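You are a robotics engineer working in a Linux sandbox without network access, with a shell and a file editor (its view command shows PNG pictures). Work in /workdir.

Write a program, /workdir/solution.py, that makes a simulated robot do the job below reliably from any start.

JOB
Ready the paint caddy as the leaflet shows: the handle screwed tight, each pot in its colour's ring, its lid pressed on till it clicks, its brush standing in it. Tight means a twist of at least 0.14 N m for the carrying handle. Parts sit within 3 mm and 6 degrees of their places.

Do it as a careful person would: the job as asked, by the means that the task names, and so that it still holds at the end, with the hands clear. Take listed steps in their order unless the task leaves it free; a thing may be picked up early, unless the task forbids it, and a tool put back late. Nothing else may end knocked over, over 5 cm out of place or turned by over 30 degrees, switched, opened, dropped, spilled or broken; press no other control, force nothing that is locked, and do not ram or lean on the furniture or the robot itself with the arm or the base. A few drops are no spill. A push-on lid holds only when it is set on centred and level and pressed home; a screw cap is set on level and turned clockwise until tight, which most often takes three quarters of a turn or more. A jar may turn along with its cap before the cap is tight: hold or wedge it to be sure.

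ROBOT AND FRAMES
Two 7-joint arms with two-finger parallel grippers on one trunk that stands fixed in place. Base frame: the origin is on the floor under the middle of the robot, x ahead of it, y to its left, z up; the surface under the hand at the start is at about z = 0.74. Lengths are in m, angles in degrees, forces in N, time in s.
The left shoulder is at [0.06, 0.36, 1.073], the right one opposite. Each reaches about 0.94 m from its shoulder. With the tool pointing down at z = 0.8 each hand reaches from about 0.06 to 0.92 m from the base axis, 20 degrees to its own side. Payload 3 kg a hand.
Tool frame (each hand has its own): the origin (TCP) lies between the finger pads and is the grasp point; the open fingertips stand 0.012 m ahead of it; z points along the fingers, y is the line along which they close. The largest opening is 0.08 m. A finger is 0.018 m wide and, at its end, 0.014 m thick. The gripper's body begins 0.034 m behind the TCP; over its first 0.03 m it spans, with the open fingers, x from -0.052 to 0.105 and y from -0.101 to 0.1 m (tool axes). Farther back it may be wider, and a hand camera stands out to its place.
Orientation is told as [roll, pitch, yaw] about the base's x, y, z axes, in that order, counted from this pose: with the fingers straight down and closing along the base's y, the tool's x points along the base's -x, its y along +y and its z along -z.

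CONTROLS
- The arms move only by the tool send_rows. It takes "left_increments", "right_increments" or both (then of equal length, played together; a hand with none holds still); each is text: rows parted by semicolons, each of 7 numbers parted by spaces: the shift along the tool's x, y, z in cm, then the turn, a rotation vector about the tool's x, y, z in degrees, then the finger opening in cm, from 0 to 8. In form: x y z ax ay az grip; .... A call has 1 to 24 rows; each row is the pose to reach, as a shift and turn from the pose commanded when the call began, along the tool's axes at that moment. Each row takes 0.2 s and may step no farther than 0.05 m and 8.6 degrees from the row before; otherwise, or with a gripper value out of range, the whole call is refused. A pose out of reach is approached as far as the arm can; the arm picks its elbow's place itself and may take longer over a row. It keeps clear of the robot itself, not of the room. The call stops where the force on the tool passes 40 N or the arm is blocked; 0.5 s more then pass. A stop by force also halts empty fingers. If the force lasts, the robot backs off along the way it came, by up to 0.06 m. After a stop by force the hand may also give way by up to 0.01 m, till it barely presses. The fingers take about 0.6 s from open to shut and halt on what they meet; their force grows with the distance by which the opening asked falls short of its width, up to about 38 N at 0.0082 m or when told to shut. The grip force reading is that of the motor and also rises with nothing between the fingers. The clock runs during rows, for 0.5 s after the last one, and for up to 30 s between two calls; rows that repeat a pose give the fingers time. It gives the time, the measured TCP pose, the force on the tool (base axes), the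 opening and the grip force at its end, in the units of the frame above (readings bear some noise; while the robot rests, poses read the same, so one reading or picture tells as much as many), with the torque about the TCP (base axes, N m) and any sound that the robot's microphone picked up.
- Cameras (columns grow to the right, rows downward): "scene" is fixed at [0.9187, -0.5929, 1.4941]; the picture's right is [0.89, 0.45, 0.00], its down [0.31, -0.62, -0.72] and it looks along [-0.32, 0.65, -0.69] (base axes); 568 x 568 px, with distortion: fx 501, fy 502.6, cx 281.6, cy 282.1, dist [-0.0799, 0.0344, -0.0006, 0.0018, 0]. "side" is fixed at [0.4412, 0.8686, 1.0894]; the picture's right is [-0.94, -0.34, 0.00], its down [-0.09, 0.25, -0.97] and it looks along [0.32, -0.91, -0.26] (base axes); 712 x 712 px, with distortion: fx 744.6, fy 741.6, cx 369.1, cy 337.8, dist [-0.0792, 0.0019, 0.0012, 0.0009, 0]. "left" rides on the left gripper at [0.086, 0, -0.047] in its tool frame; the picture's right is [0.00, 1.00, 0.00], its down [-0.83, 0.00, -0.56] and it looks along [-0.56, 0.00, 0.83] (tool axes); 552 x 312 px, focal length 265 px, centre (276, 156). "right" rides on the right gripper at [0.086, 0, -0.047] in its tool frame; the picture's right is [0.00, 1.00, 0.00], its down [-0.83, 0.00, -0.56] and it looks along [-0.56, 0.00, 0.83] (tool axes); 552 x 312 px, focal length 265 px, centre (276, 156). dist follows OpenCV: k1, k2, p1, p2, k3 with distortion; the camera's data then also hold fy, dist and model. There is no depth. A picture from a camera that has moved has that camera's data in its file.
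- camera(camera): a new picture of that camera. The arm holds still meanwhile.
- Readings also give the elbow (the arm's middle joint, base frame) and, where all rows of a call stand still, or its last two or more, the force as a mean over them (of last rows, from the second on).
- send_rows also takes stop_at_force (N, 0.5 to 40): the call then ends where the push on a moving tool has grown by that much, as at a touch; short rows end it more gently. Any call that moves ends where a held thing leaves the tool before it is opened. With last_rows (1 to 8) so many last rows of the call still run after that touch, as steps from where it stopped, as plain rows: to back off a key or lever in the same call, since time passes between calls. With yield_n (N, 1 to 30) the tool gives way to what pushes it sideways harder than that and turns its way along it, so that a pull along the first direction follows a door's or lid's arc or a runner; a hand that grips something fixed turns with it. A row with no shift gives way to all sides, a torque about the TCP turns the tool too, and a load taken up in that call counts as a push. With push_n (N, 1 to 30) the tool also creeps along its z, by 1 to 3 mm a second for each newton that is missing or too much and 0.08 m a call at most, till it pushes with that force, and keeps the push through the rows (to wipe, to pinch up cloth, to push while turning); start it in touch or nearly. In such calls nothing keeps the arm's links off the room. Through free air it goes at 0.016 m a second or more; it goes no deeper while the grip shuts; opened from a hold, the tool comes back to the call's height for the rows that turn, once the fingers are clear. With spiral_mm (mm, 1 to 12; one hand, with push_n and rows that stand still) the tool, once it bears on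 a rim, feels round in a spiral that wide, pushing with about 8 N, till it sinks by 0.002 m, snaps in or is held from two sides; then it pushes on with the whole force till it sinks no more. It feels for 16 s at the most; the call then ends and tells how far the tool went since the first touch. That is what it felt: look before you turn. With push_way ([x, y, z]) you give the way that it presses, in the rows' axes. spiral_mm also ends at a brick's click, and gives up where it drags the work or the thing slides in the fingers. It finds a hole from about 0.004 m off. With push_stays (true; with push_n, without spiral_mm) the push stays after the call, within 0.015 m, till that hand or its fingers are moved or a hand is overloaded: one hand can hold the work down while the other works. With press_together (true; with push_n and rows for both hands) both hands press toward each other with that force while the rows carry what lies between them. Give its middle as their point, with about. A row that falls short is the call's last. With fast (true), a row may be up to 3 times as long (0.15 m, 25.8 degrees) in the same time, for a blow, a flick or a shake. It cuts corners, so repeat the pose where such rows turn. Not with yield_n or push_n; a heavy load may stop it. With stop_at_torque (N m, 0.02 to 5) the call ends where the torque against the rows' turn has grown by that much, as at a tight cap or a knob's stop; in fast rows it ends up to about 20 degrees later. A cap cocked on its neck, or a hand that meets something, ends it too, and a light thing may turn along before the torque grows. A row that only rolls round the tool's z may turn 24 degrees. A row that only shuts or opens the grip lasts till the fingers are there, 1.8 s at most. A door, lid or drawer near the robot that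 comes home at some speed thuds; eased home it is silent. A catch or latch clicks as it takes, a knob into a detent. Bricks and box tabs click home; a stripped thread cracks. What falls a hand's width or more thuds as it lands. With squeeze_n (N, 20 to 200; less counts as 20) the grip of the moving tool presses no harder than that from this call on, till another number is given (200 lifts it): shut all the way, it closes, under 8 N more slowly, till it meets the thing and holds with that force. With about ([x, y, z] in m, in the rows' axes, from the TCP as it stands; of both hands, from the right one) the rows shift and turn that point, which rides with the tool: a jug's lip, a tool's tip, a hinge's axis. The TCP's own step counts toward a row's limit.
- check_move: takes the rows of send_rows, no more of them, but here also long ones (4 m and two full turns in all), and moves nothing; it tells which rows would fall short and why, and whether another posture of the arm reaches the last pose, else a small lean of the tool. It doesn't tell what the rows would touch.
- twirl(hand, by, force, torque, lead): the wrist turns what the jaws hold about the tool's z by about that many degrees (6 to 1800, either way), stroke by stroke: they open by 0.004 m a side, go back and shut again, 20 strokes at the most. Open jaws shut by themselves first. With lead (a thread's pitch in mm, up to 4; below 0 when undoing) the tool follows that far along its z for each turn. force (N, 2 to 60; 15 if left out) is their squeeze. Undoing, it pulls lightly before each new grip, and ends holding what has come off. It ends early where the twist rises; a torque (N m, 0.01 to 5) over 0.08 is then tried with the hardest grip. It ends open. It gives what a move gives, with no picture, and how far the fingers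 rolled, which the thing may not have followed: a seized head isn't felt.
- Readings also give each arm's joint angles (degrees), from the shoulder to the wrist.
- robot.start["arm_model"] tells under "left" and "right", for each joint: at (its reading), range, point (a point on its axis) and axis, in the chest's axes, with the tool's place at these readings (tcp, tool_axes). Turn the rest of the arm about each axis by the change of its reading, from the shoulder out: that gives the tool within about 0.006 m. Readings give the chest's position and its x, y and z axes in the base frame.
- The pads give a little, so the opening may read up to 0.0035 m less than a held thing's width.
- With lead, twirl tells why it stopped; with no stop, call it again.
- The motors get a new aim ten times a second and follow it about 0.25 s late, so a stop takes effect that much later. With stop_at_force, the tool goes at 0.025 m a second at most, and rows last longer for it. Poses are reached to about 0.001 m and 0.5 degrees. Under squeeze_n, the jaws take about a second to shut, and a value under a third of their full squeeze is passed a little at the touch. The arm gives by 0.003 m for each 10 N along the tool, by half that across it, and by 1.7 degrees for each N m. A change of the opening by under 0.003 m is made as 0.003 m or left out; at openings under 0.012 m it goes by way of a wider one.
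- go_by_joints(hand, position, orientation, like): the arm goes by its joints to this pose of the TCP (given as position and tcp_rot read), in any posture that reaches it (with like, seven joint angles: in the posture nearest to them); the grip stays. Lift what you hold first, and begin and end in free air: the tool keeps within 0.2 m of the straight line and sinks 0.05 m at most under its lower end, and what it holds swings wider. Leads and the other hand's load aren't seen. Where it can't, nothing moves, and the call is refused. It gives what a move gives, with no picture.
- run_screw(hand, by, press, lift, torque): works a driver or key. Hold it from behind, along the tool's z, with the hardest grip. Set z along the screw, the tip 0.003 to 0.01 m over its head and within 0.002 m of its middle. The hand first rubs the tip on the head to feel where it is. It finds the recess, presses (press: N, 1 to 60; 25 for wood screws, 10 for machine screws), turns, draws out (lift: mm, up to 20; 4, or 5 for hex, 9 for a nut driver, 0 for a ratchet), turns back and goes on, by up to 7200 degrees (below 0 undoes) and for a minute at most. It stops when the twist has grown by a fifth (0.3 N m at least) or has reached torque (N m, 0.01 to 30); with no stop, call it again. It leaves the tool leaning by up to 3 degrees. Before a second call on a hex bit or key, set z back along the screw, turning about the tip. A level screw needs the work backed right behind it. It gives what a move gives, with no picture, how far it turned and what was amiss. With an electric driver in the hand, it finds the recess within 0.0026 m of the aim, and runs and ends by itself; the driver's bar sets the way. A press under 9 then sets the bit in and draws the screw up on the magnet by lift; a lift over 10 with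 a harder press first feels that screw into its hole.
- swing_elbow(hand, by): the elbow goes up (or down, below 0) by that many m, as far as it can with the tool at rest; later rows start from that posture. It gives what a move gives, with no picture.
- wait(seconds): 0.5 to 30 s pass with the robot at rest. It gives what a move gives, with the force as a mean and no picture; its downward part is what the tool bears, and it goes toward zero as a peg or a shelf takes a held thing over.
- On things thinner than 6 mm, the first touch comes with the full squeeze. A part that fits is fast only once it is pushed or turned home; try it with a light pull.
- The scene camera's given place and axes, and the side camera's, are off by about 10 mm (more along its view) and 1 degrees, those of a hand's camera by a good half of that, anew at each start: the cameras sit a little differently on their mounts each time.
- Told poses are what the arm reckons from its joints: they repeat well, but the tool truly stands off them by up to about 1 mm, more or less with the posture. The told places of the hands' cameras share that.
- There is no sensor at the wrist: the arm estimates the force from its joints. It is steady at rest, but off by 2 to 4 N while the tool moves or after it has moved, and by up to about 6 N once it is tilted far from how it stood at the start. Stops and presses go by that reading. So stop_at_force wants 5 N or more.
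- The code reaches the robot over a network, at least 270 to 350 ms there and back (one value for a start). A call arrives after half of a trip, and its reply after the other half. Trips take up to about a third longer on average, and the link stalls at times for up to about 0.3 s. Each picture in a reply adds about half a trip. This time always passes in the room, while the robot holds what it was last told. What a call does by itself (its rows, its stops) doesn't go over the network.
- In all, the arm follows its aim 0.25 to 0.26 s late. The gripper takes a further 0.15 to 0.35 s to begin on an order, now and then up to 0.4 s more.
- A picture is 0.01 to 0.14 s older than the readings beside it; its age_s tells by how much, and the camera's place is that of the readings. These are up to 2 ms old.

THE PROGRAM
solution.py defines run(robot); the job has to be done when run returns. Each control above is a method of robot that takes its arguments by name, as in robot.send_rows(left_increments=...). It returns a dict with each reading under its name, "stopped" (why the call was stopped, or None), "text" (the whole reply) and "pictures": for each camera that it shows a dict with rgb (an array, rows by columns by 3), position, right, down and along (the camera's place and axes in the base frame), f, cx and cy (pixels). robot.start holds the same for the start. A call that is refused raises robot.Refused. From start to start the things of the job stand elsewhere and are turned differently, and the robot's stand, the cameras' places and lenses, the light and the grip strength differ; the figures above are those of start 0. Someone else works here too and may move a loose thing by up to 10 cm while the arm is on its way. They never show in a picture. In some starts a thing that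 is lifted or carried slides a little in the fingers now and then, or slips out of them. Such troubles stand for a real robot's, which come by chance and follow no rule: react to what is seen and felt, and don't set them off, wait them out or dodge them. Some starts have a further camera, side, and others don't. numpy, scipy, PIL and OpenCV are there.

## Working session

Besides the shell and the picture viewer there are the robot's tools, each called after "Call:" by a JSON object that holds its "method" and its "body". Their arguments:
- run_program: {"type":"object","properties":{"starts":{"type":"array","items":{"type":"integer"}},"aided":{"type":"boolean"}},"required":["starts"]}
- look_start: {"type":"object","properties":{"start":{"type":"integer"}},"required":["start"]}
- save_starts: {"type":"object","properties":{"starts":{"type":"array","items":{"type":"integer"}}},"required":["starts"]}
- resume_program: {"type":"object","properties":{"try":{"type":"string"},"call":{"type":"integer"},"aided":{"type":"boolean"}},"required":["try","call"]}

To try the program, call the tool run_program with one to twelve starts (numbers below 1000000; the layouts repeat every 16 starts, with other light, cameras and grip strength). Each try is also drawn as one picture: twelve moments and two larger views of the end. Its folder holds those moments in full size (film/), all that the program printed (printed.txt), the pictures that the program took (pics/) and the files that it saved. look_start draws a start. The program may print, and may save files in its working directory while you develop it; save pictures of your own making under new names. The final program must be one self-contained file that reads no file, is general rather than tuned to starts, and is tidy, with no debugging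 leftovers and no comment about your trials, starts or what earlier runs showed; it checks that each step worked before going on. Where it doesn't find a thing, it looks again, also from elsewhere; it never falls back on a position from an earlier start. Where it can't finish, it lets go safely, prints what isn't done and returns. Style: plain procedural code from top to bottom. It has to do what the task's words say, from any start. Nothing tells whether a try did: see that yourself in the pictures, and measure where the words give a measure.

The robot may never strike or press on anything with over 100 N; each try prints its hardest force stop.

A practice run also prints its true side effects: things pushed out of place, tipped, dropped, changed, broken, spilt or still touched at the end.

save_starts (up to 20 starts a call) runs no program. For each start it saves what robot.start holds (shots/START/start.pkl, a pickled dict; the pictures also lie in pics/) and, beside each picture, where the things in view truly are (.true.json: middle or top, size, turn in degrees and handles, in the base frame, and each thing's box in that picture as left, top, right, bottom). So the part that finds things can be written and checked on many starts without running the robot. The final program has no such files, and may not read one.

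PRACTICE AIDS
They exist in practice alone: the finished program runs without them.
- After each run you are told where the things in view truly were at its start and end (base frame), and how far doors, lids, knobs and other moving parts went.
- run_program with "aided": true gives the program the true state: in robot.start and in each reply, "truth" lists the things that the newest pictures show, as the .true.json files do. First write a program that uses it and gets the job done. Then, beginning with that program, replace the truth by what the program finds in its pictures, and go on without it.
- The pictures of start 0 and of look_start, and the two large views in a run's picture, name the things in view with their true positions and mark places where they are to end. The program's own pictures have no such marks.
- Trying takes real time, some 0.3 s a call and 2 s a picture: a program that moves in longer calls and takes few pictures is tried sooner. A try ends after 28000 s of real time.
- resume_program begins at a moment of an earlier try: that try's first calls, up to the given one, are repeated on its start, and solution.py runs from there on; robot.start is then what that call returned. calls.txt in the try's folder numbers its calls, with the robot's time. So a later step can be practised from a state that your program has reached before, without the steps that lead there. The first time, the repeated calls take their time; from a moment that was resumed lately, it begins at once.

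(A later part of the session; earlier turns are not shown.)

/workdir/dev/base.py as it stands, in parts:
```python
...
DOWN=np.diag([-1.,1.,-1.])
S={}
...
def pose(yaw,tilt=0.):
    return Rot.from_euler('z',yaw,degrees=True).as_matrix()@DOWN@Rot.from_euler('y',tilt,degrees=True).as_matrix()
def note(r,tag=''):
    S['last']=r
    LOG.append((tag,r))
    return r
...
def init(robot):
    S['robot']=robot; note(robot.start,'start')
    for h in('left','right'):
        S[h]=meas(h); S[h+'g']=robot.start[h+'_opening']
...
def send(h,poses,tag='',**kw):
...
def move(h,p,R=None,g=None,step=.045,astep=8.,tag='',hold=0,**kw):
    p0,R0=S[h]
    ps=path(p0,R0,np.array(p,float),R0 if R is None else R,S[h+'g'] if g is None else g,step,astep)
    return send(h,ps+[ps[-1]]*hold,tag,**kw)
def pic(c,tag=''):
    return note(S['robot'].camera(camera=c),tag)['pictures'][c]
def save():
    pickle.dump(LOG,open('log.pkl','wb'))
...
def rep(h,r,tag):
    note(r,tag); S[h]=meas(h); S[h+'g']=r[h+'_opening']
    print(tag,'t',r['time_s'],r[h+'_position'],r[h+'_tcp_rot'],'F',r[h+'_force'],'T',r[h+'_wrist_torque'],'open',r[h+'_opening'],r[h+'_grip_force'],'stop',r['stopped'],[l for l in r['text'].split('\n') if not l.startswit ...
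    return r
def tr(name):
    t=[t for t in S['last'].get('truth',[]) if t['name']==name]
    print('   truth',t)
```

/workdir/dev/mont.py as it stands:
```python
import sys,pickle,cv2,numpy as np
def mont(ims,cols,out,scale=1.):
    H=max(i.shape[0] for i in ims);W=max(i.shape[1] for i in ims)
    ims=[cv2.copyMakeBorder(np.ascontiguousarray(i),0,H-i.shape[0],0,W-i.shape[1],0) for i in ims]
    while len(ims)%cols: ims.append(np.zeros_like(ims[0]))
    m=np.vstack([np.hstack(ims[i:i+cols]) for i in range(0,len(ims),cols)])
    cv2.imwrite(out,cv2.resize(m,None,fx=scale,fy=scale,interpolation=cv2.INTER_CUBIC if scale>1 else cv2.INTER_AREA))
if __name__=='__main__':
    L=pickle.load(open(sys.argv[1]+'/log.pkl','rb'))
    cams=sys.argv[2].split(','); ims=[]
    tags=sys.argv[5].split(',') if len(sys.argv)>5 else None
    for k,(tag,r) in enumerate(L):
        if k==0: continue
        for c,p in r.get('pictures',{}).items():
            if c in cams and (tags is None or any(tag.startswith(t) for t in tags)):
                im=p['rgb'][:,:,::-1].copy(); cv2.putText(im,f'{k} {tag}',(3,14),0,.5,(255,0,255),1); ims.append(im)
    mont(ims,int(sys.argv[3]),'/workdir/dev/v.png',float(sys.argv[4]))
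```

Call:
{"method": "run_program", "body": {"starts": [1], "aided": true}}

```text
start 1: the program ran to its end; ended at 124 s after 32 calls; force stops 0; side effects: none; picture: runs/003_start1/film.png
truly, at the start (base frame, m): paint caddy block middle [0.675, 0.139, 0.762], turned 152.0 degrees; red paint pot middle [0.689, 0.489, 0.771], turned 40.0 degrees; stubby red brush middle [0.787, -0.177, 0.811], turned -87.0 degrees; yellow paint pot middle [0.615, 0.394, 0.771], turned -97.0 degrees; stubby yellow brush middle [0.637, -0.185, 0.811], turned -87.0 degrees; blue paint pot middle [0.781, 0.468, 0.771], turned -97.0 degrees; stubby blue brush middle [0.712, -0.181, 0.811], turned -87.0 degrees; carrying handle middle [0.763, 0.369, 0.819], turned 83.0 degrees; red funnel lid middle [0.703, -0.12, 0.755], turned -124.0 degrees; yellow funnel lid middle [0.621, -0.088, 0.755], turned 93.0 degrees; blue funnel lid middle [0.793, -0.077, 0.755], turned 93.0 degrees; lid and brush tray middle [0.709, -0.123, 0.764], turned -87.0 degrees; paint pot tray middle [0.69, 0.429, 0.749], turned -97.0 degrees; paint caddy leaflet middle [0.965, 0.13, 0.873], turned -91.0 degrees
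truly, at the end (base frame, m): paint caddy block middle [0.675, 0.139, 0.762], turned 151.0 degrees; red paint pot middle [0.689, 0.489, 0.771], turned 40.0 degrees; stubby red brush middle [0.787, -0.177, 0.811], turned -87.0 degrees; yellow paint pot middle [0.615, 0.394, 0.771], turned -97.0 degrees; stubby yellow brush middle [0.637, -0.185, 0.811], turned -87.0 degrees; blue paint pot middle [0.781, 0.468, 0.771], turned -97.0 degrees; stubby blue brush middle [0.712, -0.181, 0.811], turned -87.0 degrees; carrying handle middle [0.682, 0.153, 0.846], turned -102.0 degrees; red funnel lid middle [0.703, -0.12, 0.755], turned -124.0 degrees; yellow funnel lid middle [0.621, -0.088, 0.755], turned 93.0 degrees; blue funnel lid middle [0.793, -0.077, 0.755], turned 93.0 degrees; lid and brush tray middle [0.709, -0.123, 0.764], turned -87.0 degrees; paint caddy leaflet middle [0.965, 0.13, 0.873], turned -91.0 degrees; paint pot tray middle [0.69, 0.429, 0.749], turned -97.0 degrees
], 'yaw': -38.0, 'tilt': 0, 'foot_top_z': [0.775, 0.926]}]
   truth [{'name': 'paint caddy block', 'centre': [0.675, 0.14, 0.762], 'size': [0.19, 0.175, 0.044], 'yaw': 152.0, 'tilt': 0, 'foot_top_z': [0.74, 0.784]}]
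turn left t 30.5 err mm [ 0.1 -0.1 -0.3] deg [ 0.09 -0.25  0.  ] F [-0.5, 0.9, 8.4] T [-0.32, -0.08, 0.22] open 0.0329 27.9 stop None J [-13.6, 35.0, 36.4, 101.7, -25.8, 51.7, -146.0]
   truth [{'name': 'carrying handle', 'centre': [0.682, 0.153, 0.85], 'size': [0.034, 0.034, 0.151], 'yaw': -98.0, 'tilt': 0, 'foot_top_z': [0.774, 0.925]}]
   truth [{'name': 'paint caddy block', 'centre': [0.675, 0.14, 0.762], 'size': [0.19, 0.175, 0.044], 'yaw': 152.0, 'tilt': 0, 'foot_top_z': [0.74, 0.784]}]
twirl t 59.8 [0.6817, 0.1533, 0.9075] [0.0, -0.3, -179.7] F [0.3, 1.2, -2.6] T [-0.09, 0.04, -0.06] open 0.0507 0.0 stop None ['fingers rolled: 360.0', 'strokes: 3']
   truth [{'name': 'carrying handle', 'centre': [0.682, 0.153, 0.849], 'size': [0.034, 0.034, 0.151], 'yaw': -99.0, 'tilt': 0, 'foot_top_z': [0.773, 0.924]}]
   truth [{'name': 'paint caddy block', 'centre': [0.675, 0.14, 0.762], 'size': [0.19, 0.175, 0.044], 'yaw': 152.0, 'tilt': 0, 'foot_top_z': [0.74, 0.784]}]
twirl t 89.1 [0.6819, 0.1527, 0.9062] [-0.7, -0.6, -179.7] F [0.0, -0.6, -2.0] T [-0.01, 0.12, -0.03] open 0.0507 0.0 stop None ['fingers rolled: 360.0', 'strokes: 3']
   truth [{'name': 'carrying handle', 'centre': [0.682, 0.152, 0.847], 'size': [0.034, 0.034, 0.151], 'yaw': -100.0, 'tilt': 0, 'foot_top_z': [0.772, 0.923]}]
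   truth [{'name': 'paint caddy block', 'centre': [0.675, 0.139, 0.762], 'size': [0.19, 0.175, 0.044], 'yaw': 151.0, 'tilt': 0, 'foot_top_z': [0.74, 0.784]}]
twirl t 119.7 [0.6824, 0.153, 0.9043] [-0.5, -0.4, -179.9] F [0.6, 0.5, -0.3] T [-0.13, 0.14, 0.23] open 0.0505 0.0 stop None ['fingers rolled: 360.0', 'strokes: 3']
   truth [{'name': 'carrying handle', 'centre': [0.682, 0.153, 0.846], 'size': [0.034, 0.034, 0.151], 'yaw': -102.0, 'tilt': 0, 'foot_top_z': [0.771, 0.922]}]
   truth [{'name': 'paint caddy block', 'centre': [0.675, 0.139, 0.762], 'size': [0.19, 0.175, 0.044], 'yaw': 151.0, 'tilt': 0, 'foot_top_z': [0.74, 0.784]}]
 left t 121.7 err mm [0. 0. 0.] deg [-0.   0.1  0. ] F [0.6, 0.5, -0.2] T [-0.13, 0.13, 0.23] open 0.0794 0.0 stop None J [-11.4, 35.0, 34.1, 101.1, -24.4, 52.1, -146.6]
 left t 123.0 err mm [0.1 0.9 0.6] deg [0. 0. 0.] F [0.1, 0.4, -2.9] T [-0.08, -0.09, 0.22] open 0.0794 0.1 stop None J [-13.2, 29.9, 36.6, 99.5, -20.8, 58.1, -148.7]
```

```bash
cd /workdir; d=$(ls -d runs/* | tail -1); sed 's/ J \[.*//' $d/printed.txt | cut -c1-600; python3 dev/mont.py $d left 3 1.15
```

```text
 left t 1.7 err mm [ 0.4  0.7 -0.3] deg [-0.1  0.2  0. ] F [1.9, -0.4, -1.6] T [-0.23, 0.11, 0.08] open 0.08 0.0 stop None
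 left t 3.4 err mm [ 0.1 -0.2  0.2] deg [0. 0. 0.] F [1.5, -0.6, -0.6] T [-0.19, 0.15, 0.05] open 0.08 0.0 stop None
grip left t 5.6 err mm [ 0.  -0.2  0. ] deg [0. 0. 0.] F [1.4, -0.5, -1.2] T [-0.27, 0.01, 0.0] open 0.0331 27.8 stop None
 left t 7.9 err mm [ 0.2 -0.1 -0.5] deg [0. 0. 0.] F [-0.3, 0.1, -2.2] T [-0.09, -0.21, 0.24] open 0.0331 27.9 stop None
   truth [{'name': 'carrying handle', 'centre': [0.763, 0.369, 0.881], 'size': [0.034, 0.034, 0.151], 'yaw': 83.0, 'tilt': 0, 'foot_top_z': [0.806, 0.957]}]
 left t 11.0 err mm [ 0.6  0.8 -0.2] deg [-0.09  0.05 -0.3 ] F [0.8, 1.5, -1.1] T [-0.23, 0.17, 0.1] open 0.0331 28.1 stop None
 left t 13.1 err mm [ 0.2 -0.2 -0.1] deg [-0.14 -0.04  0.2 ] F [-0.1, 1.1, -1.2] T [-0.44, -0.07, 0.1] open 0.0329 27.6 stop None
   truth [{'name': 'carrying handle', 'centre': [0.681, 0.153, 0.863], 'size': [0.034, 0.034, 0.151], 'yaw': 143.0, 'tilt': 0, 'foot_top_z': [0.788, 0.939]}]
down left t 16.9 err mm [ 0.6 -0.1  9.3] deg [-0.14 -0.04  0.2 ] F [1.1, -0.7, 0.1] T [-0.15, -0.12, -0.02] open 0.0329 28.8 stop stopped in row 10 (left hand): the force on the tool changed by as much as was asked; the commanded pose now lies on the row's line, as far along as the tool got
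     ["stopped in row 10 (left hand): the force on the tool changed by as much as was asked; the commanded pose now lies on the row's line, as far along as the tool got"]
   truth [{'name': 'carrying handle', 'centre': [0.682, 0.153, 0.851], 'size': [0.034, 0.034, 0.151], 'yaw': 143.0, 'tilt': 0, 'foot_top_z': [0.775, 0.926]}]
turn left t 21.0 err mm [ 0.1 -0.1 -0.3] deg [ 0.04 -0.06 -0.2 ] F [-0.8, 1.4, 9.2] T [-0.24, 0.18, -0.09] open 0.0329 27.9 stop None
   truth [{'name': 'carrying handle', 'centre': [0.682, 0.153, 0.85], 'size': [0.034, 0.034, 0.151], 'yaw': 82.0, 'tilt': 0, 'foot_top_z': [0.775, 0.926]}]
   truth [{'name': 'paint caddy block', 'centre': [0.675, 0.14, 0.762], 'size': [0.19, 0.175, 0.044], 'yaw': 152.0, 'tilt': 0, 'foot_top_z': [0.74, 0.784]}]
turn left t 24.4 err mm [ 0.   0.1 -0.4] deg [-0.07 -0.    0.2 ] F [-0.1, 0.7, 8.6] T [0.0, 0.09, 0.12] open 0.0329 28.5 stop None
   truth [{'name': 'carrying handle', 'centre': [0.682, 0.153, 0.85], 'size': [0.034, 0.034, 0.151], 'yaw': 22.0, 'tilt': 0, 'foot_top_z': [0.775, 0.926]}]
   truth [{'name': 'paint caddy block', 'centre': [0.675, 0.14, 0.762], 'size': [0.19, 0.175, 0.044], 'yaw': 152.0, 'tilt': 0, 'foot_top_z': [0.74, 0.784]}]
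turn left t 27.1 err mm [ 0.2  0.  -0.2] deg [ 0.09  0.15 -0.4 ] F [-1.0, 1.4, 7.8] T [-0.09, 0.33, 0.03] open 0.0329 28.3 stop None
   truth [{'name': 'carrying handle', 'centre': [0.682, 0.153, 0.85], 'size': [0.034, 0.034, 0.151], 'yaw': -38.0, 'tilt': 0, 'foot_top_z': [0.775, 0.926]}]
   truth [{'name': 'paint caddy block', 'centre': [0.675, 0.14, 0.762], 'size': [0.19, 0.175, 0.044], 'yaw': 152.0, 'tilt': 0, 'foot_top_z': [0.74, 0.784]}]
turn left t 30.5 err mm [ 0.1 -0.1 -0.3] deg [ 0.09 -0.25  0.  ] F [-0.5, 0.9, 8.4] T [-0.32, -0.08, 0.22] open 0.0329 27.9 stop None
   truth [{'name': 'carrying handle', 'centre': [0.682, 0.153, 0.85], 'size': [0.034, 0.034, 0.151], 'yaw': -98.0, 'tilt': 0, 'foot_top_z': [0.774, 0.925]}]
   truth [{'name': 'paint caddy block', 'centre': [0.675, 0.14, 0.762], 'size': [0.19, 0.175, 0.044], 'yaw': 152.0, 'tilt': 0, 'foot_top_z': [0.74, 0.784]}]
twirl t 59.8 [0.6817, 0.1533, 0.9075] [0.0, -0.3, -179.7] F [0.3, 1.2, -2.6] T [-0.09, 0.04, -0.06] open 0.0507 0.0 stop None ['fingers rolled: 360.0', 'strokes: 3']
   truth [{'name': 'carrying handle', 'centre': [0.682, 0.153, 0.849], 'size': [0.034, 0.034, 0.151], 'yaw': -99.0, 'tilt': 0, 'foot_top_z': [0.773, 0.924]}]
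   truth [{'name': 'paint caddy block', 'centre': [0.675, 0.14, 0.762], 'size': [0.19, 0.175, 0.044], 'yaw': 152.0, 'tilt': 0, 'foot_top_z': [0.74, 0.784]}]
twirl t 89.1 [0.6819, 0.1527, 0.9062] [-0.7, -0.6, -179.7] F [0.0, -0.6, -2.0] T [-0.01, 0.12, -0.03] open 0.0507 0.0 stop None ['fingers rolled: 360.0', 'strokes: 3']
   truth [{'name': 'carrying handle', 'centre': [0.682, 0.152, 0.847], 'size': [0.034, 0.034, 0.151], 'yaw': -100.0, 'tilt': 0, 'foot_top_z': [0.772, 0.923]}]
   truth [{'name': 'paint caddy block', 'centre': [0.675, 0.139, 0.762], 'size': [0.19, 0.175, 0.044], 'yaw': 151.0, 'tilt': 0, 'foot_top_z': [0.74, 0.784]}]
twirl t 119.7 [0.6824, 0.153, 0.9043] [-0.5, -0.4, -179.9] F [0.6, 0.5, -0.3] T [-0.13, 0.14, 0.23] open 0.0505 0.0 stop None ['fingers rolled: 360.0', 'strokes: 3']
   truth [{'name': 'carrying handle', 'centre': [0.682, 0.153, 0.846], 'size': [0.034, 0.034, 0.151], 'yaw': -102.0, 'tilt': 0, 'foot_top_z': [0.771, 0.922]}]
   truth [{'name': 'paint caddy block', 'centre': [0.675, 0.139, 0.762], 'size': [0.19, 0.175, 0.044], 'yaw': 151.0, 'tilt': 0, 'foot_top_z': [0.74, 0.784]}]
 left t 121.7 err mm [0. 0. 0.] deg [-0.   0.1  0. ] F [0.6, 0.5, -0.2] T [-0.13, 0.13, 0.23] open 0.0794 0.0 stop None
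 left t 123.0 err mm [0.1 0.9 0.6] deg [0. 0. 0.] F [0.1, 0.4, -2.9] T [-0.08, -0.09, 0.22] open 0.0794 0.1 stop None
```

View /workdir/dev/v.png

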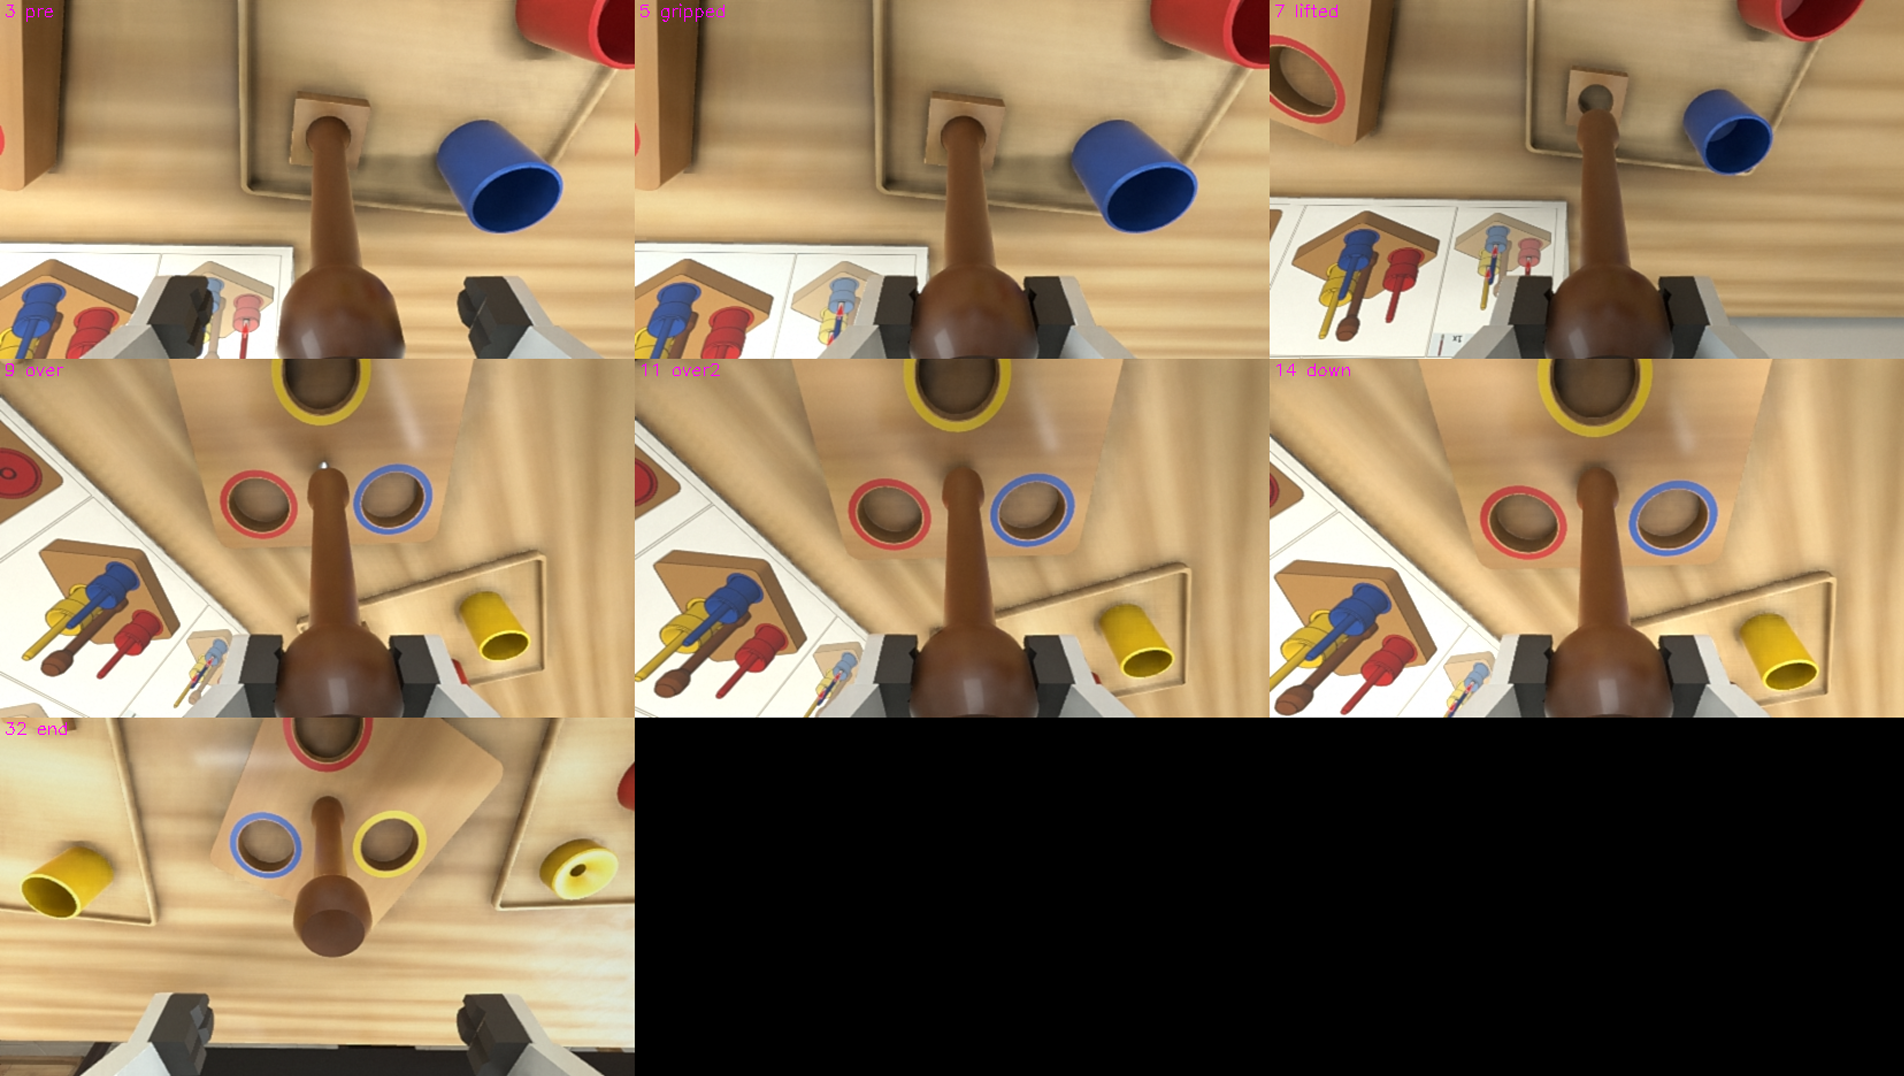

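```bash
cd /workdir; tail -8 runs/003_start1/calls.txt; cat > dev/e3.py <<'E'
def run(robot):
    init(robot)
    try:
        for k in range(3):
            r=rep('left',robot.twirl(hand='left',by=360,force=30,torque=.2,lead=1.25),'twirl')
            print(r.keys())
            pic('side','twirl'); tr('carrying handle'); tr('paint caddy block')
        p,R=S['left']
        move('left',p,g=.06); move('left',p,pose(0),g=.06); move('left',p,g=0,hold=2)
        for k in range(8):
            p,R=S['left']
            r=send('left',[(p,R@Rot.from_euler('z',1*j,degrees=True).as_matrix(),0) for j in (.5,1,1,1)],'turn')
            print(r['left_tcp_rot'])
            pic('side','twirl'); tr('carrying handle'); tr('paint caddy block')
        p,R=S['left']
        move('left',p,g=.08); move('left',p+[0,0,.06]); pic('left','end')
    finally: save()
E
cat dev/base.py dev/e3.py > solution.py
```

```text
25 60.2 s camera
26 89.1 s twirl
27 89.5 s camera
28 119.7 s twirl
29 120.0 s camera
30 121.7 s send_rows
31 123.0 s send_rows
32 123.3 s camera
```

Call:
{"method": "resume_program", "body": {"try": "runs/003_start1", "call": 29, "aided": true}}

```text
start 1: the program ran to its end; ended at 199 s after 28 calls; force stops 0; side effects: none; picture: runs/004_start1/film.png
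truly, at the start (base frame, m): paint caddy block middle [0.675, 0.139, 0.762], turned 152.0 degrees; red paint pot middle [0.689, 0.489, 0.771], turned 40.0 degrees; stubby red brush middle [0.787, -0.177, 0.811], turned -87.0 degrees; yellow paint pot middle [0.615, 0.394, 0.771], turned -97.0 degrees; stubby yellow brush middle [0.637, -0.185, 0.811], turned -87.0 degrees; blue paint pot middle [0.781, 0.468, 0.771], turned -97.0 degrees; stubby blue brush middle [0.712, -0.181, 0.811], turned -87.0 degrees; carrying handle middle [0.763, 0.369, 0.819], turned 83.0 degrees; red funnel lid middle [0.703, -0.12, 0.755], turned -124.0 degrees; yellow funnel lid middle [0.621, -0.088, 0.755], turned 93.0 degrees; blue funnel lid middle [0.793, -0.077, 0.755], turned 93.0 degrees; lid and brush tray middle [0.709, -0.123, 0.764], turned -87.0 degrees; paint pot tray middle [0.69, 0.429, 0.749], turned -97.0 degrees; paint caddy leaflet middle [0.965, 0.13, 0.873], turned -91.0 degrees
truly, at the end (base frame, m): paint caddy block middle [0.671, 0.141, 0.762], turned 137.0 degrees; red paint pot middle [0.689, 0.489, 0.771], turned 40.0 degrees; stubby red brush middle [0.787, -0.177, 0.811], turned -87.0 degrees; yellow paint pot middle [0.615, 0.394, 0.771], turned -97.0 degrees; stubby yellow brush middle [0.637, -0.185, 0.811], turned -87.0 degrees; blue paint pot middle [0.781, 0.468, 0.771], turned -97.0 degrees; stubby blue brush middle [0.712, -0.181, 0.811], turned -87.0 degrees; carrying handle middle [0.682, 0.152, 0.846], turned 128.0 degrees; red funnel lid middle [0.703, -0.12, 0.755], turned -124.0 degrees; yellow funnel lid middle [0.621, -0.088, 0.755], turned 93.0 degrees; blue funnel lid middle [0.793, -0.077, 0.755], turned 93.0 degrees; lid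 and brush tray middle [0.709, -0.123, 0.764], turned -87.0 degrees; paint caddy leaflet middle [0.965, 0.13, 0.873], turned -91.0 degrees; paint pot tray middle [0.69, 0.429, 0.749], turned -97.0 degrees
y block', 'centre': [0.671, 0.141, 0.762], 'size': [0.19, 0.175, 0.044], 'yaw': 138.0, 'tilt': 0, 'foot_top_z': [0.74, 0.784]}]
turn left t 188.3 err mm [-0.1 -0.1  0. ] deg [0.  0.  0.5] F [-0.6, -0.4, -1.2] T [-0.16, -0.35, 0.49] open 0.0325 27.9 stop None J [14.9, 29.5, 4.0, 102.6, -2.6, 47.9, 15.6]
[0.0, 0.0, -4.5]
   truth [{'name': 'carrying handle', 'centre': [0.682, 0.152, 0.846], 'size': [0.034, 0.034, 0.151], 'yaw': 128.0, 'tilt': 0, 'foot_top_z': [0.77, 0.921]}]
   truth [{'name': 'paint caddy block', 'centre': [0.671, 0.141, 0.762], 'size': [0.19, 0.175, 0.044], 'yaw': 138.0, 'tilt': 0, 'foot_top_z': [0.74, 0.784]}]
turn left t 190.5 err mm [-0.1 -0.1  0. ] deg [0.  0.  0.6] F [-0.3, -0.4, -1.1] T [-0.03, -0.25, 0.47] open 0.0325 27.5 stop None J [14.8, 29.6, 4.1, 102.6, -2.7, 47.9, 14.8]
[0.0, 0.0, -5.4]
   truth [{'name': 'carrying handle', 'centre': [0.682, 0.152, 0.846], 'size': [0.034, 0.034, 0.151], 'yaw': 128.0, 'tilt': 0, 'foot_top_z': [0.77, 0.921]}]
   truth [{'name': 'paint caddy block', 'centre': [0.671, 0.141, 0.762], 'size': [0.19, 0.175, 0.044], 'yaw': 138.0, 'tilt': 0, 'foot_top_z': [0.74, 0.784]}]
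turn left t 192.7 err mm [ 0.  -0.1  0. ] deg [0.  0.  0.6] F [0.2, -0.6, -1.3] T [0.04, -0.31, 0.43] open 0.0323 28.2 stop None J [14.6, 29.6, 4.3, 102.6, -2.8, 47.9, 13.8]
[0.0, 0.0, -6.4]
   truth [{'name': 'carrying handle', 'centre': [0.682, 0.152, 0.846], 'size': [0.034, 0.034, 0.151], 'yaw': 128.0, 'tilt': 0, 'foot_top_z': [0.77, 0.921]}]
   truth [{'name': 'paint caddy block', 'centre': [0.671, 0.141, 0.762], 'size': [0.19, 0.175, 0.044], 'yaw': 138.0, 'tilt': 0, 'foot_top_z': [0.74, 0.784]}]
turn left t 195.0 err mm [ 0.  -0.1  0. ] deg [0.  0.  0.6] F [-0.3, -0.7, -1.4] T [0.01, -0.13, 0.44] open 0.0325 28.0 stop None J [14.4, 29.6, 4.5, 102.6, -2.9, 48.0, 12.9]
[0.0, 0.0, -7.4]
   truth [{'name': 'carrying handle', 'centre': [0.682, 0.152, 0.846], 'size': [0.034, 0.034, 0.151], 'yaw': 128.0, 'tilt': 0, 'foot_top_z': [0.77, 0.921]}]
   truth [{'name': 'paint caddy block', 'centre': [0.671, 0.141, 0.762], 'size': [0.19, 0.175, 0.044], 'yaw': 137.0, 'tilt': 0, 'foot_top_z': [0.74, 0.784]}]
 left t 197.4 err mm [ 0.  -0.1  0.1] deg [ 0.   0.  -0.1] F [-0.4, -0.5, -1.3] T [0.0, -0.13, 0.11] open 0.0798 0.1 stop None J [14.3, 29.6, 4.6, 102.6, -3.0, 48.0, 12.2]
 left t 198.7 err mm [-0.3  0.1 -0.2] deg [ 0.   0.  -0.1] F [0.9, 0.4, -1.4] T [-0.14, 0.08, 0.18] open 0.0798 0.1 stop None J [14.1, 24.7, 4.9, 100.8, -2.5, 54.6, 11.9]
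```

```bash
cd /workdir; d=$(ls -d runs/* | tail -1); sed "s/ J \[.*//; s/'size': [^]]*], //" $d/printed.txt | cut -c1-700
```

```text
twirl t 145.2 [0.6825, 0.1533, 0.9042] [-0.5, 0.6, -56.7] F [1.0, 0.9, -0.9] T [-0.3, 0.09, 0.11] open 0.0503 0.0 stop the twist at the wrist rose to the torque asked for ['fingers rolled: 115.0', 'strokes: 3', 'stopped: the twist at the wrist rose to the torque asked for']
dict_keys(['stopped', 'text', 'time_s', 'left_position', 'left_tcp_rot', 'left_force', 'left_mean force', 'left_wrist_torque', 'left_opening', 'left_grip_force', 'left_joint angles', 'left_elbow', 'right_position', 'right_tcp_rot', 'right_force', 'right_mean force', 'right_wrist_torque', 'right_opening', 'right_grip_force', 'right_joint angles', 'right_elbow', 'chest position', 'chest axes', 'fingers rolled', 'strokes', 'truth', 'pictures'])
   truth [{'name': 'carrying handle', 'centre': [0.682, 0.153, 0.846], 'yaw': 139.0, 'tilt': 0, 'foot_top_z': [0.77, 0.921]}]
   truth [{'name': 'paint caddy block', 'centre': [0.673, 0.141, 0.762], 'yaw': 142.0, 'tilt': 0, 'foot_top_z': [0.74, 0.784]}]
twirl t 158.3 [0.682, 0.1527, 0.904] [-0.4, 0.6, -61.0] F [0.8, 0.4, -1.1] T [-0.26, 0.0, 0.24] open 0.0503 0.2 stop the twist at the wrist rose to the torque asked for ['fingers rolled: 2.0', 'strokes: 2', 'stopped: the twist at the wrist rose to the torque asked for']
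dict_keys(['stopped', 'text', 'time_s', 'left_position', 'left_tcp_rot', 'left_force', 'left_mean force', 'left_wrist_torque', 'left_opening', 'left_grip_force', 'left_joint angles', 'left_elbow', 'right_position', 'right_tcp_rot', 'right_force', 'right_mean force', 'right_wrist_torque', 'right_opening', 'right_grip_force', 'right_joint angles', 'right_elbow', 'chest position', 'chest axes', 'fingers rolled', 'strokes', 'truth', 'pictures'])
   truth [{'name': 'carrying handle', 'centre': [0.682, 0.153, 0.846], 'yaw': 134.0, 'tilt': 0, 'foot_top_z': [0.77, 0.921]}]
   truth [{'name': 'paint caddy block', 'centre': [0.672, 0.141, 0.762], 'yaw': 141.0, 'tilt': 0, 'foot_top_z': [0.74, 0.784]}]
twirl t 171.2 [0.6818, 0.1523, 0.9039] [-0.2, 0.6, -63.4] F [0.8, -0.4, -1.2] T [-0.03, -0.02, 0.0] open 0.0503 0.1 stop the twist at the wrist rose to the torque asked for ['fingers rolled: 2.0', 'strokes: 2', 'stopped: the twist at the wrist rose to the torque asked for']
dict_keys(['stopped', 'text', 'time_s', 'left_position', 'left_tcp_rot', 'left_force', 'left_mean force', 'left_wrist_torque', 'left_opening', 'left_grip_force', 'left_joint angles', 'left_elbow', 'right_position', 'right_tcp_rot', 'right_force', 'right_mean force', 'right_wrist_torque', 'right_opening', 'right_grip_force', 'right_joint angles', 'right_elbow', 'chest position', 'chest axes', 'fingers rolled', 'strokes', 'truth', 'pictures'])
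   truth [{'name': 'carrying handle', 'centre': [0.682, 0.152, 0.846], 'yaw': 131.0, 'tilt': 0, 'foot_top_z': [0.77, 0.921]}]
   truth [{'name': 'paint caddy block', 'centre': [0.671, 0.141, 0.762], 'yaw': 138.0, 'tilt': 0, 'foot_top_z': [0.74, 0.784]}]
 left t 173.3 err mm [ 0.   0.  -0.1] deg [0. 0. 0.] F [0.8, -0.3, -1.1] T [-0.03, -0.02, 0.0] open 0.0604 0.0 stop None
 left t 175.8 err mm [-0.1  0.7  0.1] deg [-0.1 -0.   0.4] F [0.0, 0.1, -1.8] T [-0.03, -0.04, 0.05] open 0.0604 0.1 stop None
 left t 177.6 err mm [-0.1 -0.1  0.3] deg [-0.1 -0.   0.1] F [0.2, -2.7, -1.5] T [0.12, -0.1, -0.01] open 0.0327 28.2 stop None
turn left t 179.3 err mm [-0.1 -0.1  0.1] deg [0.  0.  0.2] F [-0.3, -0.9, -1.1] T [-0.12, -0.06, 0.33] open 0.0327 27.9 stop None
[0.0, 0.0, -0.8]
   truth [{'name': 'carrying handle', 'centre': [0.682, 0.152, 0.846], 'yaw': 131.0, 'tilt': 0, 'foot_top_z': [0.77, 0.921]}]
   truth [{'name': 'paint caddy block', 'centre': [0.671, 0.141, 0.762], 'yaw': 138.0, 'tilt': 0, 'foot_top_z': [0.74, 0.784]}]
turn left t 181.6 err mm [-0.1 -0.1  0. ] deg [0.  0.  0.3] F [-0.5, -0.5, -1.0] T [-0.02, -0.09, 0.32] open 0.0325 28.0 stop None
[0.0, 0.0, -1.7]
   truth [{'name': 'carrying handle', 'centre': [0.682, 0.152, 0.846], 'yaw': 130.0, 'tilt': 0, 'foot_top_z': [0.77, 0.921]}]
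   truth [{'name': 'paint caddy block', 'centre': [0.671, 0.141, 0.762], 'yaw': 138.0, 'tilt': 0, 'foot_top_z': [0.74, 0.784]}]
turn left t 183.8 err mm [-0.1 -0.1  0. ] deg [0.  0.  0.4] F [-0.5, -0.4, -1.2] T [0.05, -0.15, 0.18] open 0.0325 28.2 stop None
[0.0, 0.0, -2.6]
   truth [{'name': 'carrying handle', 'centre': [0.682, 0.152, 0.846], 'yaw': 130.0, 'tilt': 0, 'foot_top_z': [0.77, 0.921]}]
   truth [{'name': 'paint caddy block', 'centre': [0.671, 0.141, 0.762], 'yaw': 138.0, 'tilt': 0, 'foot_top_z': [0.74, 0.784]}]
turn left t 186.0 err mm [-0.1 -0.1  0. ] deg [0.  0.  0.5] F [-0.6, -0.5, -1.2] T [-0.13, -0.18, 0.29] open 0.0325 27.5 stop None
[0.0, 0.0, -3.5]
   truth [{'name': 'carrying handle', 'centre': [0.682, 0.152, 0.846], 'yaw': 129.0, 'tilt': 0, 'foot_top_z': [0.77, 0.921]}]
   truth [{'name': 'paint caddy block', 'centre': [0.671, 0.141, 0.762], 'yaw': 138.0, 'tilt': 0, 'foot_top_z': [0.74, 0.784]}]
turn left t 188.3 err mm [-0.1 -0.1  0. ] deg [0.  0.  0.5] F [-0.6, -0.4, -1.2] T [-0.16, -0.35, 0.49] open 0.0325 27.9 stop None
[0.0, 0.0, -4.5]
   truth [{'name': 'carrying handle', 'centre': [0.682, 0.152, 0.846], 'yaw': 128.0, 'tilt': 0, 'foot_top_z': [0.77, 0.921]}]
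   truth [{'name': 'paint caddy block', 'centre': [0.671, 0.141, 0.762], 'yaw': 138.0, 'tilt': 0, 'foot_top_z': [0.74, 0.784]}]
turn left t 190.5 err mm [-0.1 -0.1  0. ] deg [0.  0.  0.6] F [-0.3, -0.4, -1.1] T [-0.03, -0.25, 0.47] open 0.0325 27.5 stop None
[0.0, 0.0, -5.4]
   truth [{'name': 'carrying handle', 'centre': [0.682, 0.152, 0.846], 'yaw': 128.0, 'tilt': 0, 'foot_top_z': [0.77, 0.921]}]
   truth [{'name': 'paint caddy block', 'centre': [0.671, 0.141, 0.762], 'yaw': 138.0, 'tilt': 0, 'foot_top_z': [0.74, 0.784]}]
turn left t 192.7 err mm [ 0.  -0.1  0. ] deg [0.  0.  0.6] F [0.2, -0.6, -1.3] T [0.04, -0.31, 0.43] open 0.0323 28.2 stop None
[0.0, 0.0, -6.4]
   truth [{'name': 'carrying handle', 'centre': [0.682, 0.152, 0.846], 'yaw': 128.0, 'tilt': 0, 'foot_top_z': [0.77, 0.921]}]
   truth [{'name': 'paint caddy block', 'centre': [0.671, 0.141, 0.762], 'yaw': 138.0, 'tilt': 0, 'foot_top_z': [0.74, 0.784]}]
turn left t 195.0 err mm [ 0.  -0.1  0. ] deg [0.  0.  0.6] F [-0.3, -0.7, -1.4] T [0.01, -0.13, 0.44] open 0.0325 28.0 stop None
[0.0, 0.0, -7.4]
   truth [{'name': 'carrying handle', 'centre': [0.682, 0.152, 0.846], 'yaw': 128.0, 'tilt': 0, 'foot_top_z': [0.77, 0.921]}]
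   truth [{'name': 'paint caddy block', 'centre': [0.671, 0.141, 0.762], 'yaw': 137.0, 'tilt': 0, 'foot_top_z': [0.74, 0.784]}]
 left t 197.4 err mm [ 0.  -0.1  0.1] deg [ 0.   0.  -0.1] F [-0.4, -0.5, -1.3] T [0.0, -0.13, 0.11] open 0.0798 0.1 stop None
 left t 198.7 err mm [-0.3  0.1 -0.2] deg [ 0.   0.  -0.1] F [0.9, 0.4, -1.4] T [-0.14, 0.08, 0.18] open 0.0798 0.1 stop None
```

```bash
cd /workdir; cat > dev/e3.py <<'E'
def stat(robot,tag):
    ts=[]
    for k in range(6):
        r=note(robot.wait(seconds=.5)); ts.append(r['left_wrist_torque'][2])
        if 'sound' in r['text'] or 'heard' in r['text']: print(r['text'])
    p=pic('left'); T={t['name']:t for t in S['last']['truth']}
    yaw=np.degrees(np.arctan2(-p['right'][0],p['right'][1]))
    print(tag,'T %.3f +- %.3f'%(np.mean(ts),np.std(ts)),'F',r['left_mean force'],'camyaw %.2f'%yaw,'cmd %.2f'%Rot.from_matrix(S['left'][1]@DOWN).as_euler('xyz',degrees=True)[2],'handle',T['carrying handle']['yaw'],'block',T['paint caddy block']['yaw'])
def run(robot):
    init(robot)
    try:
        p,R=S['left']
        move('left',p,pose(60),g=.05); move('left',p,g=0,hold=2)
        stat(robot,'gripped')
        move('left',p,pose(-25),g=0,astep=4)
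        stat(robot,'85')
        move('left',p-[0,0,.006],step=.001)
        stat(robot,'pressed')
        p,R=S['left']
        for k in range(1,28):
            move('left',p,pose(-25-2*k),astep=.7)
            stat(robot,'k%d'%k)
        move('left',p,g=.08); move('left',p+[0,0,.06]); pic('left','end')
    finally: save()
E
cat dev/base.py dev/e3.py > solution.py
```

```text
(no output)
```

Call:
{"method": "resume_program", "body": {"try": "runs/003_start1", "call": 29, "aided": true}}

```text
start 1: the program ran to its end; ended at 436 s after 244 calls; force stops 0; side effects: none; picture: runs/005_start1/film.png
truly, at the start (base frame, m): paint caddy block middle [0.675, 0.139, 0.762], turned 152.0 degrees; red paint pot middle [0.689, 0.489, 0.771], turned 40.0 degrees; stubby red brush middle [0.787, -0.177, 0.811], turned -87.0 degrees; yellow paint pot middle [0.615, 0.394, 0.771], turned -97.0 degrees; stubby yellow brush middle [0.637, -0.185, 0.811], turned -87.0 degrees; blue paint pot middle [0.781, 0.468, 0.771], turned -97.0 degrees; stubby blue brush middle [0.712, -0.181, 0.811], turned -87.0 degrees; carrying handle middle [0.763, 0.369, 0.819], turned 83.0 degrees; red funnel lid middle [0.703, -0.12, 0.755], turned -124.0 degrees; yellow funnel lid middle [0.621, -0.088, 0.755], turned 93.0 degrees; blue funnel lid middle [0.793, -0.077, 0.755], turned 93.0 degrees; lid and brush tray middle [0.709, -0.123, 0.764], turned -87.0 degrees; paint pot tray middle [0.69, 0.429, 0.749], turned -97.0 degrees; paint caddy leaflet middle [0.965, 0.13, 0.873], turned -91.0 degrees
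truly, at the end (base frame, m): paint caddy block middle [0.683, 0.165, 0.762], turned 164.0 degrees; red paint pot middle [0.689, 0.489, 0.771], turned 40.0 degrees; stubby red brush middle [0.787, -0.177, 0.811], turned -87.0 degrees; yellow paint pot middle [0.615, 0.394, 0.771], turned -97.0 degrees; stubby yellow brush middle [0.637, -0.185, 0.811], turned -87.0 degrees; blue paint pot middle [0.781, 0.468, 0.771], turned -97.0 degrees; stubby blue brush middle [0.712, -0.181, 0.811], turned -87.0 degrees; carrying handle middle [0.687, 0.18, 0.846], turned -99.0 degrees; red funnel lid middle [0.703, -0.12, 0.755], turned -124.0 degrees; yellow funnel lid middle [0.621, -0.088, 0.755], turned 93.0 degrees; blue funnel lid middle [0.793, -0.077, 0.755], turned 93.0 degrees; lid and brush tray middle [0.709, -0.123, 0.764], turned -87.0 degrees; paint caddy leaflet middle [0.965, 0.13, 0.873], turned -91.0 degrees; paint pot tray middle [0.69, 0.429, 0.749], turned -97.0 degrees
8, -8.6, 9.1] T [-0.2, 0.03, 0.17] open 0.0323 28.4 stop None J [-42.7, 90.9, 95.1, 98.8, -90.9, 94.8, -209.0]
k20 T 0.153 +- 0.014 F [6.98, -7.23, 8.82] camyaw 95.12 cmd -65.00 handle -100.0 block 159.0
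 left t 361.1 err mm [ 0.1 18.3  5.2] deg [ -1.32  -0.63 162.49] F [6.9, -8.2, 9.3] T [-0.36, 0.21, 0.04] open 0.0323 27.9 stop None J [-42.8, 90.8, 95.1, 98.9, -91.0, 94.9, -208.7]
k21 T 0.032 +- 0.007 F [7.0, -7.02, 8.93] camyaw 95.53 cmd -67.00 handle -100.0 block 160.0
 left t 371.3 err mm [ 0.5 20.3  5.1] deg [ -1.56  -0.96 164.49] F [7.4, -8.3, 9.6] T [-0.22, 0.08, 0.06] open 0.0323 28.5 stop None J [-43.0, 90.7, 95.0, 99.0, -91.1, 94.8, -208.7]
k22 T 0.040 +- 0.008 F [7.43, -6.99, 9.34] camyaw 95.54 cmd -69.00 handle -100.0 block 161.0
 left t 381.5 err mm [ 0.4 21.3  4.9] deg [ -1.45  -0.91 166.49] F [7.8, -8.5, 11.2] T [-0.2, 0.15, 0.05] open 0.0323 27.9 stop None J [-43.1, 90.7, 94.9, 98.9, -91.0, 94.8, -208.8]
k23 T 0.043 +- 0.011 F [7.47, -7.65, 9.44] camyaw 95.52 cmd -71.00 handle -99.0 block 161.0
 left t 391.7 err mm [ 1.6 23.6  4.9] deg [ -1.48  -0.9  168.49] F [7.8, -8.8, 11.1] T [-0.05, 0.08, -0.12] open 0.0323 28.2 stop None J [-43.3, 90.6, 94.9, 98.9, -91.0, 94.7, -209.0]
k24 T -0.122 +- 0.017 F [7.98, -7.53, 10.61] camyaw 95.50 cmd -73.00 handle -99.0 block 162.0
 left t 401.9 err mm [ 1.6 25.   4.8] deg [ -1.51  -0.89 170.89] F [8.3, -8.9, 11.1] T [-0.18, 0.16, -0.04] open 0.0323 27.9 stop None J [-43.5, 90.6, 94.8, 99.0, -91.0, 94.6, -208.7]
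k25 T -0.028 +- 0.007 F [8.32, -7.59, 10.7] camyaw 95.96 cmd -75.00 handle -99.0 block 163.0
 left t 412.1 err mm [ 2.1 26.6  4.7] deg [ -1.57  -0.72 172.89] F [8.2, -9.2, 11.3] T [-0.21, 0.1, -0.03] open 0.0323 28.0 stop None J [-43.6, 90.5, 94.8, 99.0, -90.8, 94.6, -208.9]
k26 T -0.027 +- 0.007 F [8.31, -7.77, 10.69] camyaw 95.96 cmd -77.00 handle -99.0 block 163.0
 left t 422.4 err mm [ 2.5 28.   4.4] deg [ -1.59  -0.7  174.89] F [8.1, -9.3, 11.7] T [-0.34, 0.01, 0.07] open 0.0323 28.4 stop None J [-43.8, 90.5, 94.8, 99.0, -90.8, 94.5, -209.0]
k27 T 0.068 +- 0.007 F [8.25, -7.91, 11.19] camyaw 95.95 cmd -79.00 handle -99.0 block 164.0
 left t 433.7 err mm [ 2.9 28.8  4.1] deg [ -0.97  -0.76 174.89] F [1.0, 0.7, -2.5] T [-0.37, 0.01, 0.01] open 0.0796 0.0 stop None J [-43.7, 90.2, 94.6, 98.6, -90.4, 94.6, -209.2]
 left t 435.1 err mm [-1.  31.3 -3.2] deg [ -1.53  -1.15 174.88] F [0.3, 0.8, -2.4] T [-0.28, -0.12, 0.03] open 0.0796 0.1 stop None J [-43.3, 89.9, 100.8, 98.5, -89.6, 100.7, -208.9]
```

```bash
cd /workdir; d=$(ls -d runs/* | tail -1); grep -v '^ left t' $d/printed.txt | cut -c1-300
```

```text
     ['left hand out of reach, approached as far as the arm can: row 12 (row 12: joint 7 at its end (1 is at the shoulder); short by 0.0 m and 5.0 degrees)']
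gripped T -0.118 +- 0.004 F [0.41, 0.76, -1.77] camyaw 95.22 cmd 60.00 handle -101.0 block 151.0
     ['left hand out of reach, approached as far as the arm can: row 1 (row 1: joint 7 at its end (1 is at the shoulder); short by 0.0 m and 3.0 degrees)']
85 T 0.043 +- 0.011 F [0.67, 1.16, -1.46] camyaw 94.68 cmd -25.00 handle -102.0 block 151.0
pressed T 0.023 +- 0.005 F [-1.24, 2.5, 10.31] camyaw 94.62 cmd -25.00 handle -101.0 block 151.0
k1 T 0.002 +- 0.007 F [0.52, 0.8, 9.57] camyaw 94.64 cmd -27.00 handle -101.0 block 151.0
k2 T 0.055 +- 0.010 F [0.62, 0.9, 9.74] camyaw 94.70 cmd -29.00 handle -101.0 block 151.0
k3 T 0.023 +- 0.098 F [5.98, -0.35, 9.57] camyaw 94.43 cmd -31.00 handle -101.0 block 151.0
k4 T 0.132 +- 0.011 F [5.58, 0.0, 9.65] camyaw 94.46 cmd -33.00 handle -100.0 block 151.0
k5 T 0.112 +- 0.009 F [7.08, -2.92, 9.77] camyaw 94.44 cmd -35.00 handle -100.0 block 151.0
k6 T 0.068 +- 0.007 F [7.37, 0.57, 9.46] camyaw 94.28 cmd -37.00 handle -100.0 block 152.0
k7 T 0.062 +- 0.012 F [9.05, -0.04, 9.22] camyaw 94.36 cmd -39.00 handle -101.0 block 152.0
k8 T 0.072 +- 0.015 F [7.39, -2.62, 9.08] camyaw 94.21 cmd -41.00 handle -101.0 block 152.0
k9 T 0.068 +- 0.016 F [6.45, -4.33, 9.11] camyaw 94.14 cmd -43.00 handle -101.0 block 152.0
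k10 T -0.082 +- 0.011 F [6.0, -5.86, 8.71] camyaw 94.12 cmd -45.00 handle -101.0 block 152.0
k11 T 0.013 +- 0.007 F [5.86, -7.28, 8.94] camyaw 94.07 cmd -47.00 handle -101.0 block 153.0
k12 T -0.152 +- 0.007 F [6.07, -7.3, 9.27] camyaw 94.46 cmd -49.00 handle -101.0 block 153.0
k13 T 0.032 +- 0.007 F [6.52, -7.66, 8.62] camyaw 94.42 cmd -51.00 handle -101.0 block 154.0
k14 T 0.217 +- 0.048 F [7.17, -6.11, 8.39] camyaw 94.85 cmd -53.00 handle -100.0 block 155.0
k15 T 0.255 +- 0.005 F [6.76, -7.27, 8.78] camyaw 94.81 cmd -55.00 handle -100.0 block 155.0
k16 T 0.085 +- 0.005 F [6.96, -7.44, 8.94] camyaw 94.82 cmd -57.00 handle -100.0 block 156.0
k17 T 0.075 +- 0.010 F [7.17, -7.47, 8.85] camyaw 94.81 cmd -59.00 handle -100.0 block 157.0
k18 T 0.097 +- 0.016 F [7.3, -7.45, 8.69] camyaw 95.16 cmd -61.00 handle -100.0 block 158.0
k19 T 0.140 +- 0.015 F [7.05, -7.59, 8.87] camyaw 95.14 cmd -63.00 handle -100.0 block 158.0
k20 T 0.153 +- 0.014 F [6.98, -7.23, 8.82] camyaw 95.12 cmd -65.00 handle -100.0 block 159.0
k21 T 0.032 +- 0.007 F [7.0, -7.02, 8.93] camyaw 95.53 cmd -67.00 handle -100.0 block 160.0
k22 T 0.040 +- 0.008 F [7.43, -6.99, 9.34] camyaw 95.54 cmd -69.00 handle -100.0 block 161.0
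k23 T 0.043 +- 0.011 F [7.47, -7.65, 9.44] camyaw 95.52 cmd -71.00 handle -99.0 block 161.0
k24 T -0.122 +- 0.017 F [7.98, -7.53, 10.61] camyaw 95.50 cmd -73.00 handle -99.0 block 162.0
k25 T -0.028 +- 0.007 F [8.32, -7.59, 10.7] camyaw 95.96 cmd -75.00 handle -99.0 block 163.0
k26 T -0.027 +- 0.007 F [8.31, -7.77, 10.69] camyaw 95.96 cmd -77.00 handle -99.0 block 163.0
k27 T 0.068 +- 0.007 F [8.25, -7.91, 11.19] camyaw 95.95 cmd -79.00 handle -99.0 block 164.0
```

```bash
cd /workdir; cat > dev/e3.py <<'E'
def stat(robot,tag):
    r=note(robot.wait(seconds=.5))
    p=pic('left'); T={t['name']:t for t in S['last']['truth']}
    yaw=np.degrees(np.arctan2(-p['right'][0],p['right'][1]))
    cmd=Rot.from_matrix(S['left'][1]@DOWN).as_euler('xyz',degrees=True)[2]
    print(tag,'T %.3f'%(r['left_wrist_torque'][2]),'F',r['left_mean force'],'lag %.2f'%(yaw-cmd),'cmd %.2f'%cmd,'handle',T['carrying handle']['yaw'],'block',T['paint caddy block']['yaw'],'rel',T['carrying handle']['yaw']-T['paint caddy block']['yaw'])
def run(robot):
    init(robot)
    try:
        p,R=S['left']
        move('left',p,pose(-60),g=.05);move('left',p,pose(60),g=.05); move('left',p,g=0,hold=2)
        stat(robot,'gripped')
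        move('left',p,pose(-20),g=0,astep=4)
        stat(robot,'80')
        move('left',p-[0,0,.008],step=.001)
        stat(robot,'pressed')
        p,R=S['left']
        for k in range(1,36):
            move('left',p,pose(-20-2*k),astep=.7)
            stat(robot,'k%d'%k)
        move('left',p,g=.08); move('left',p+[0,0,.06]); pic('left','end')
    finally: save()
E
cat dev/base.py dev/e3.py > solution.py
```

```text
(no output)
```

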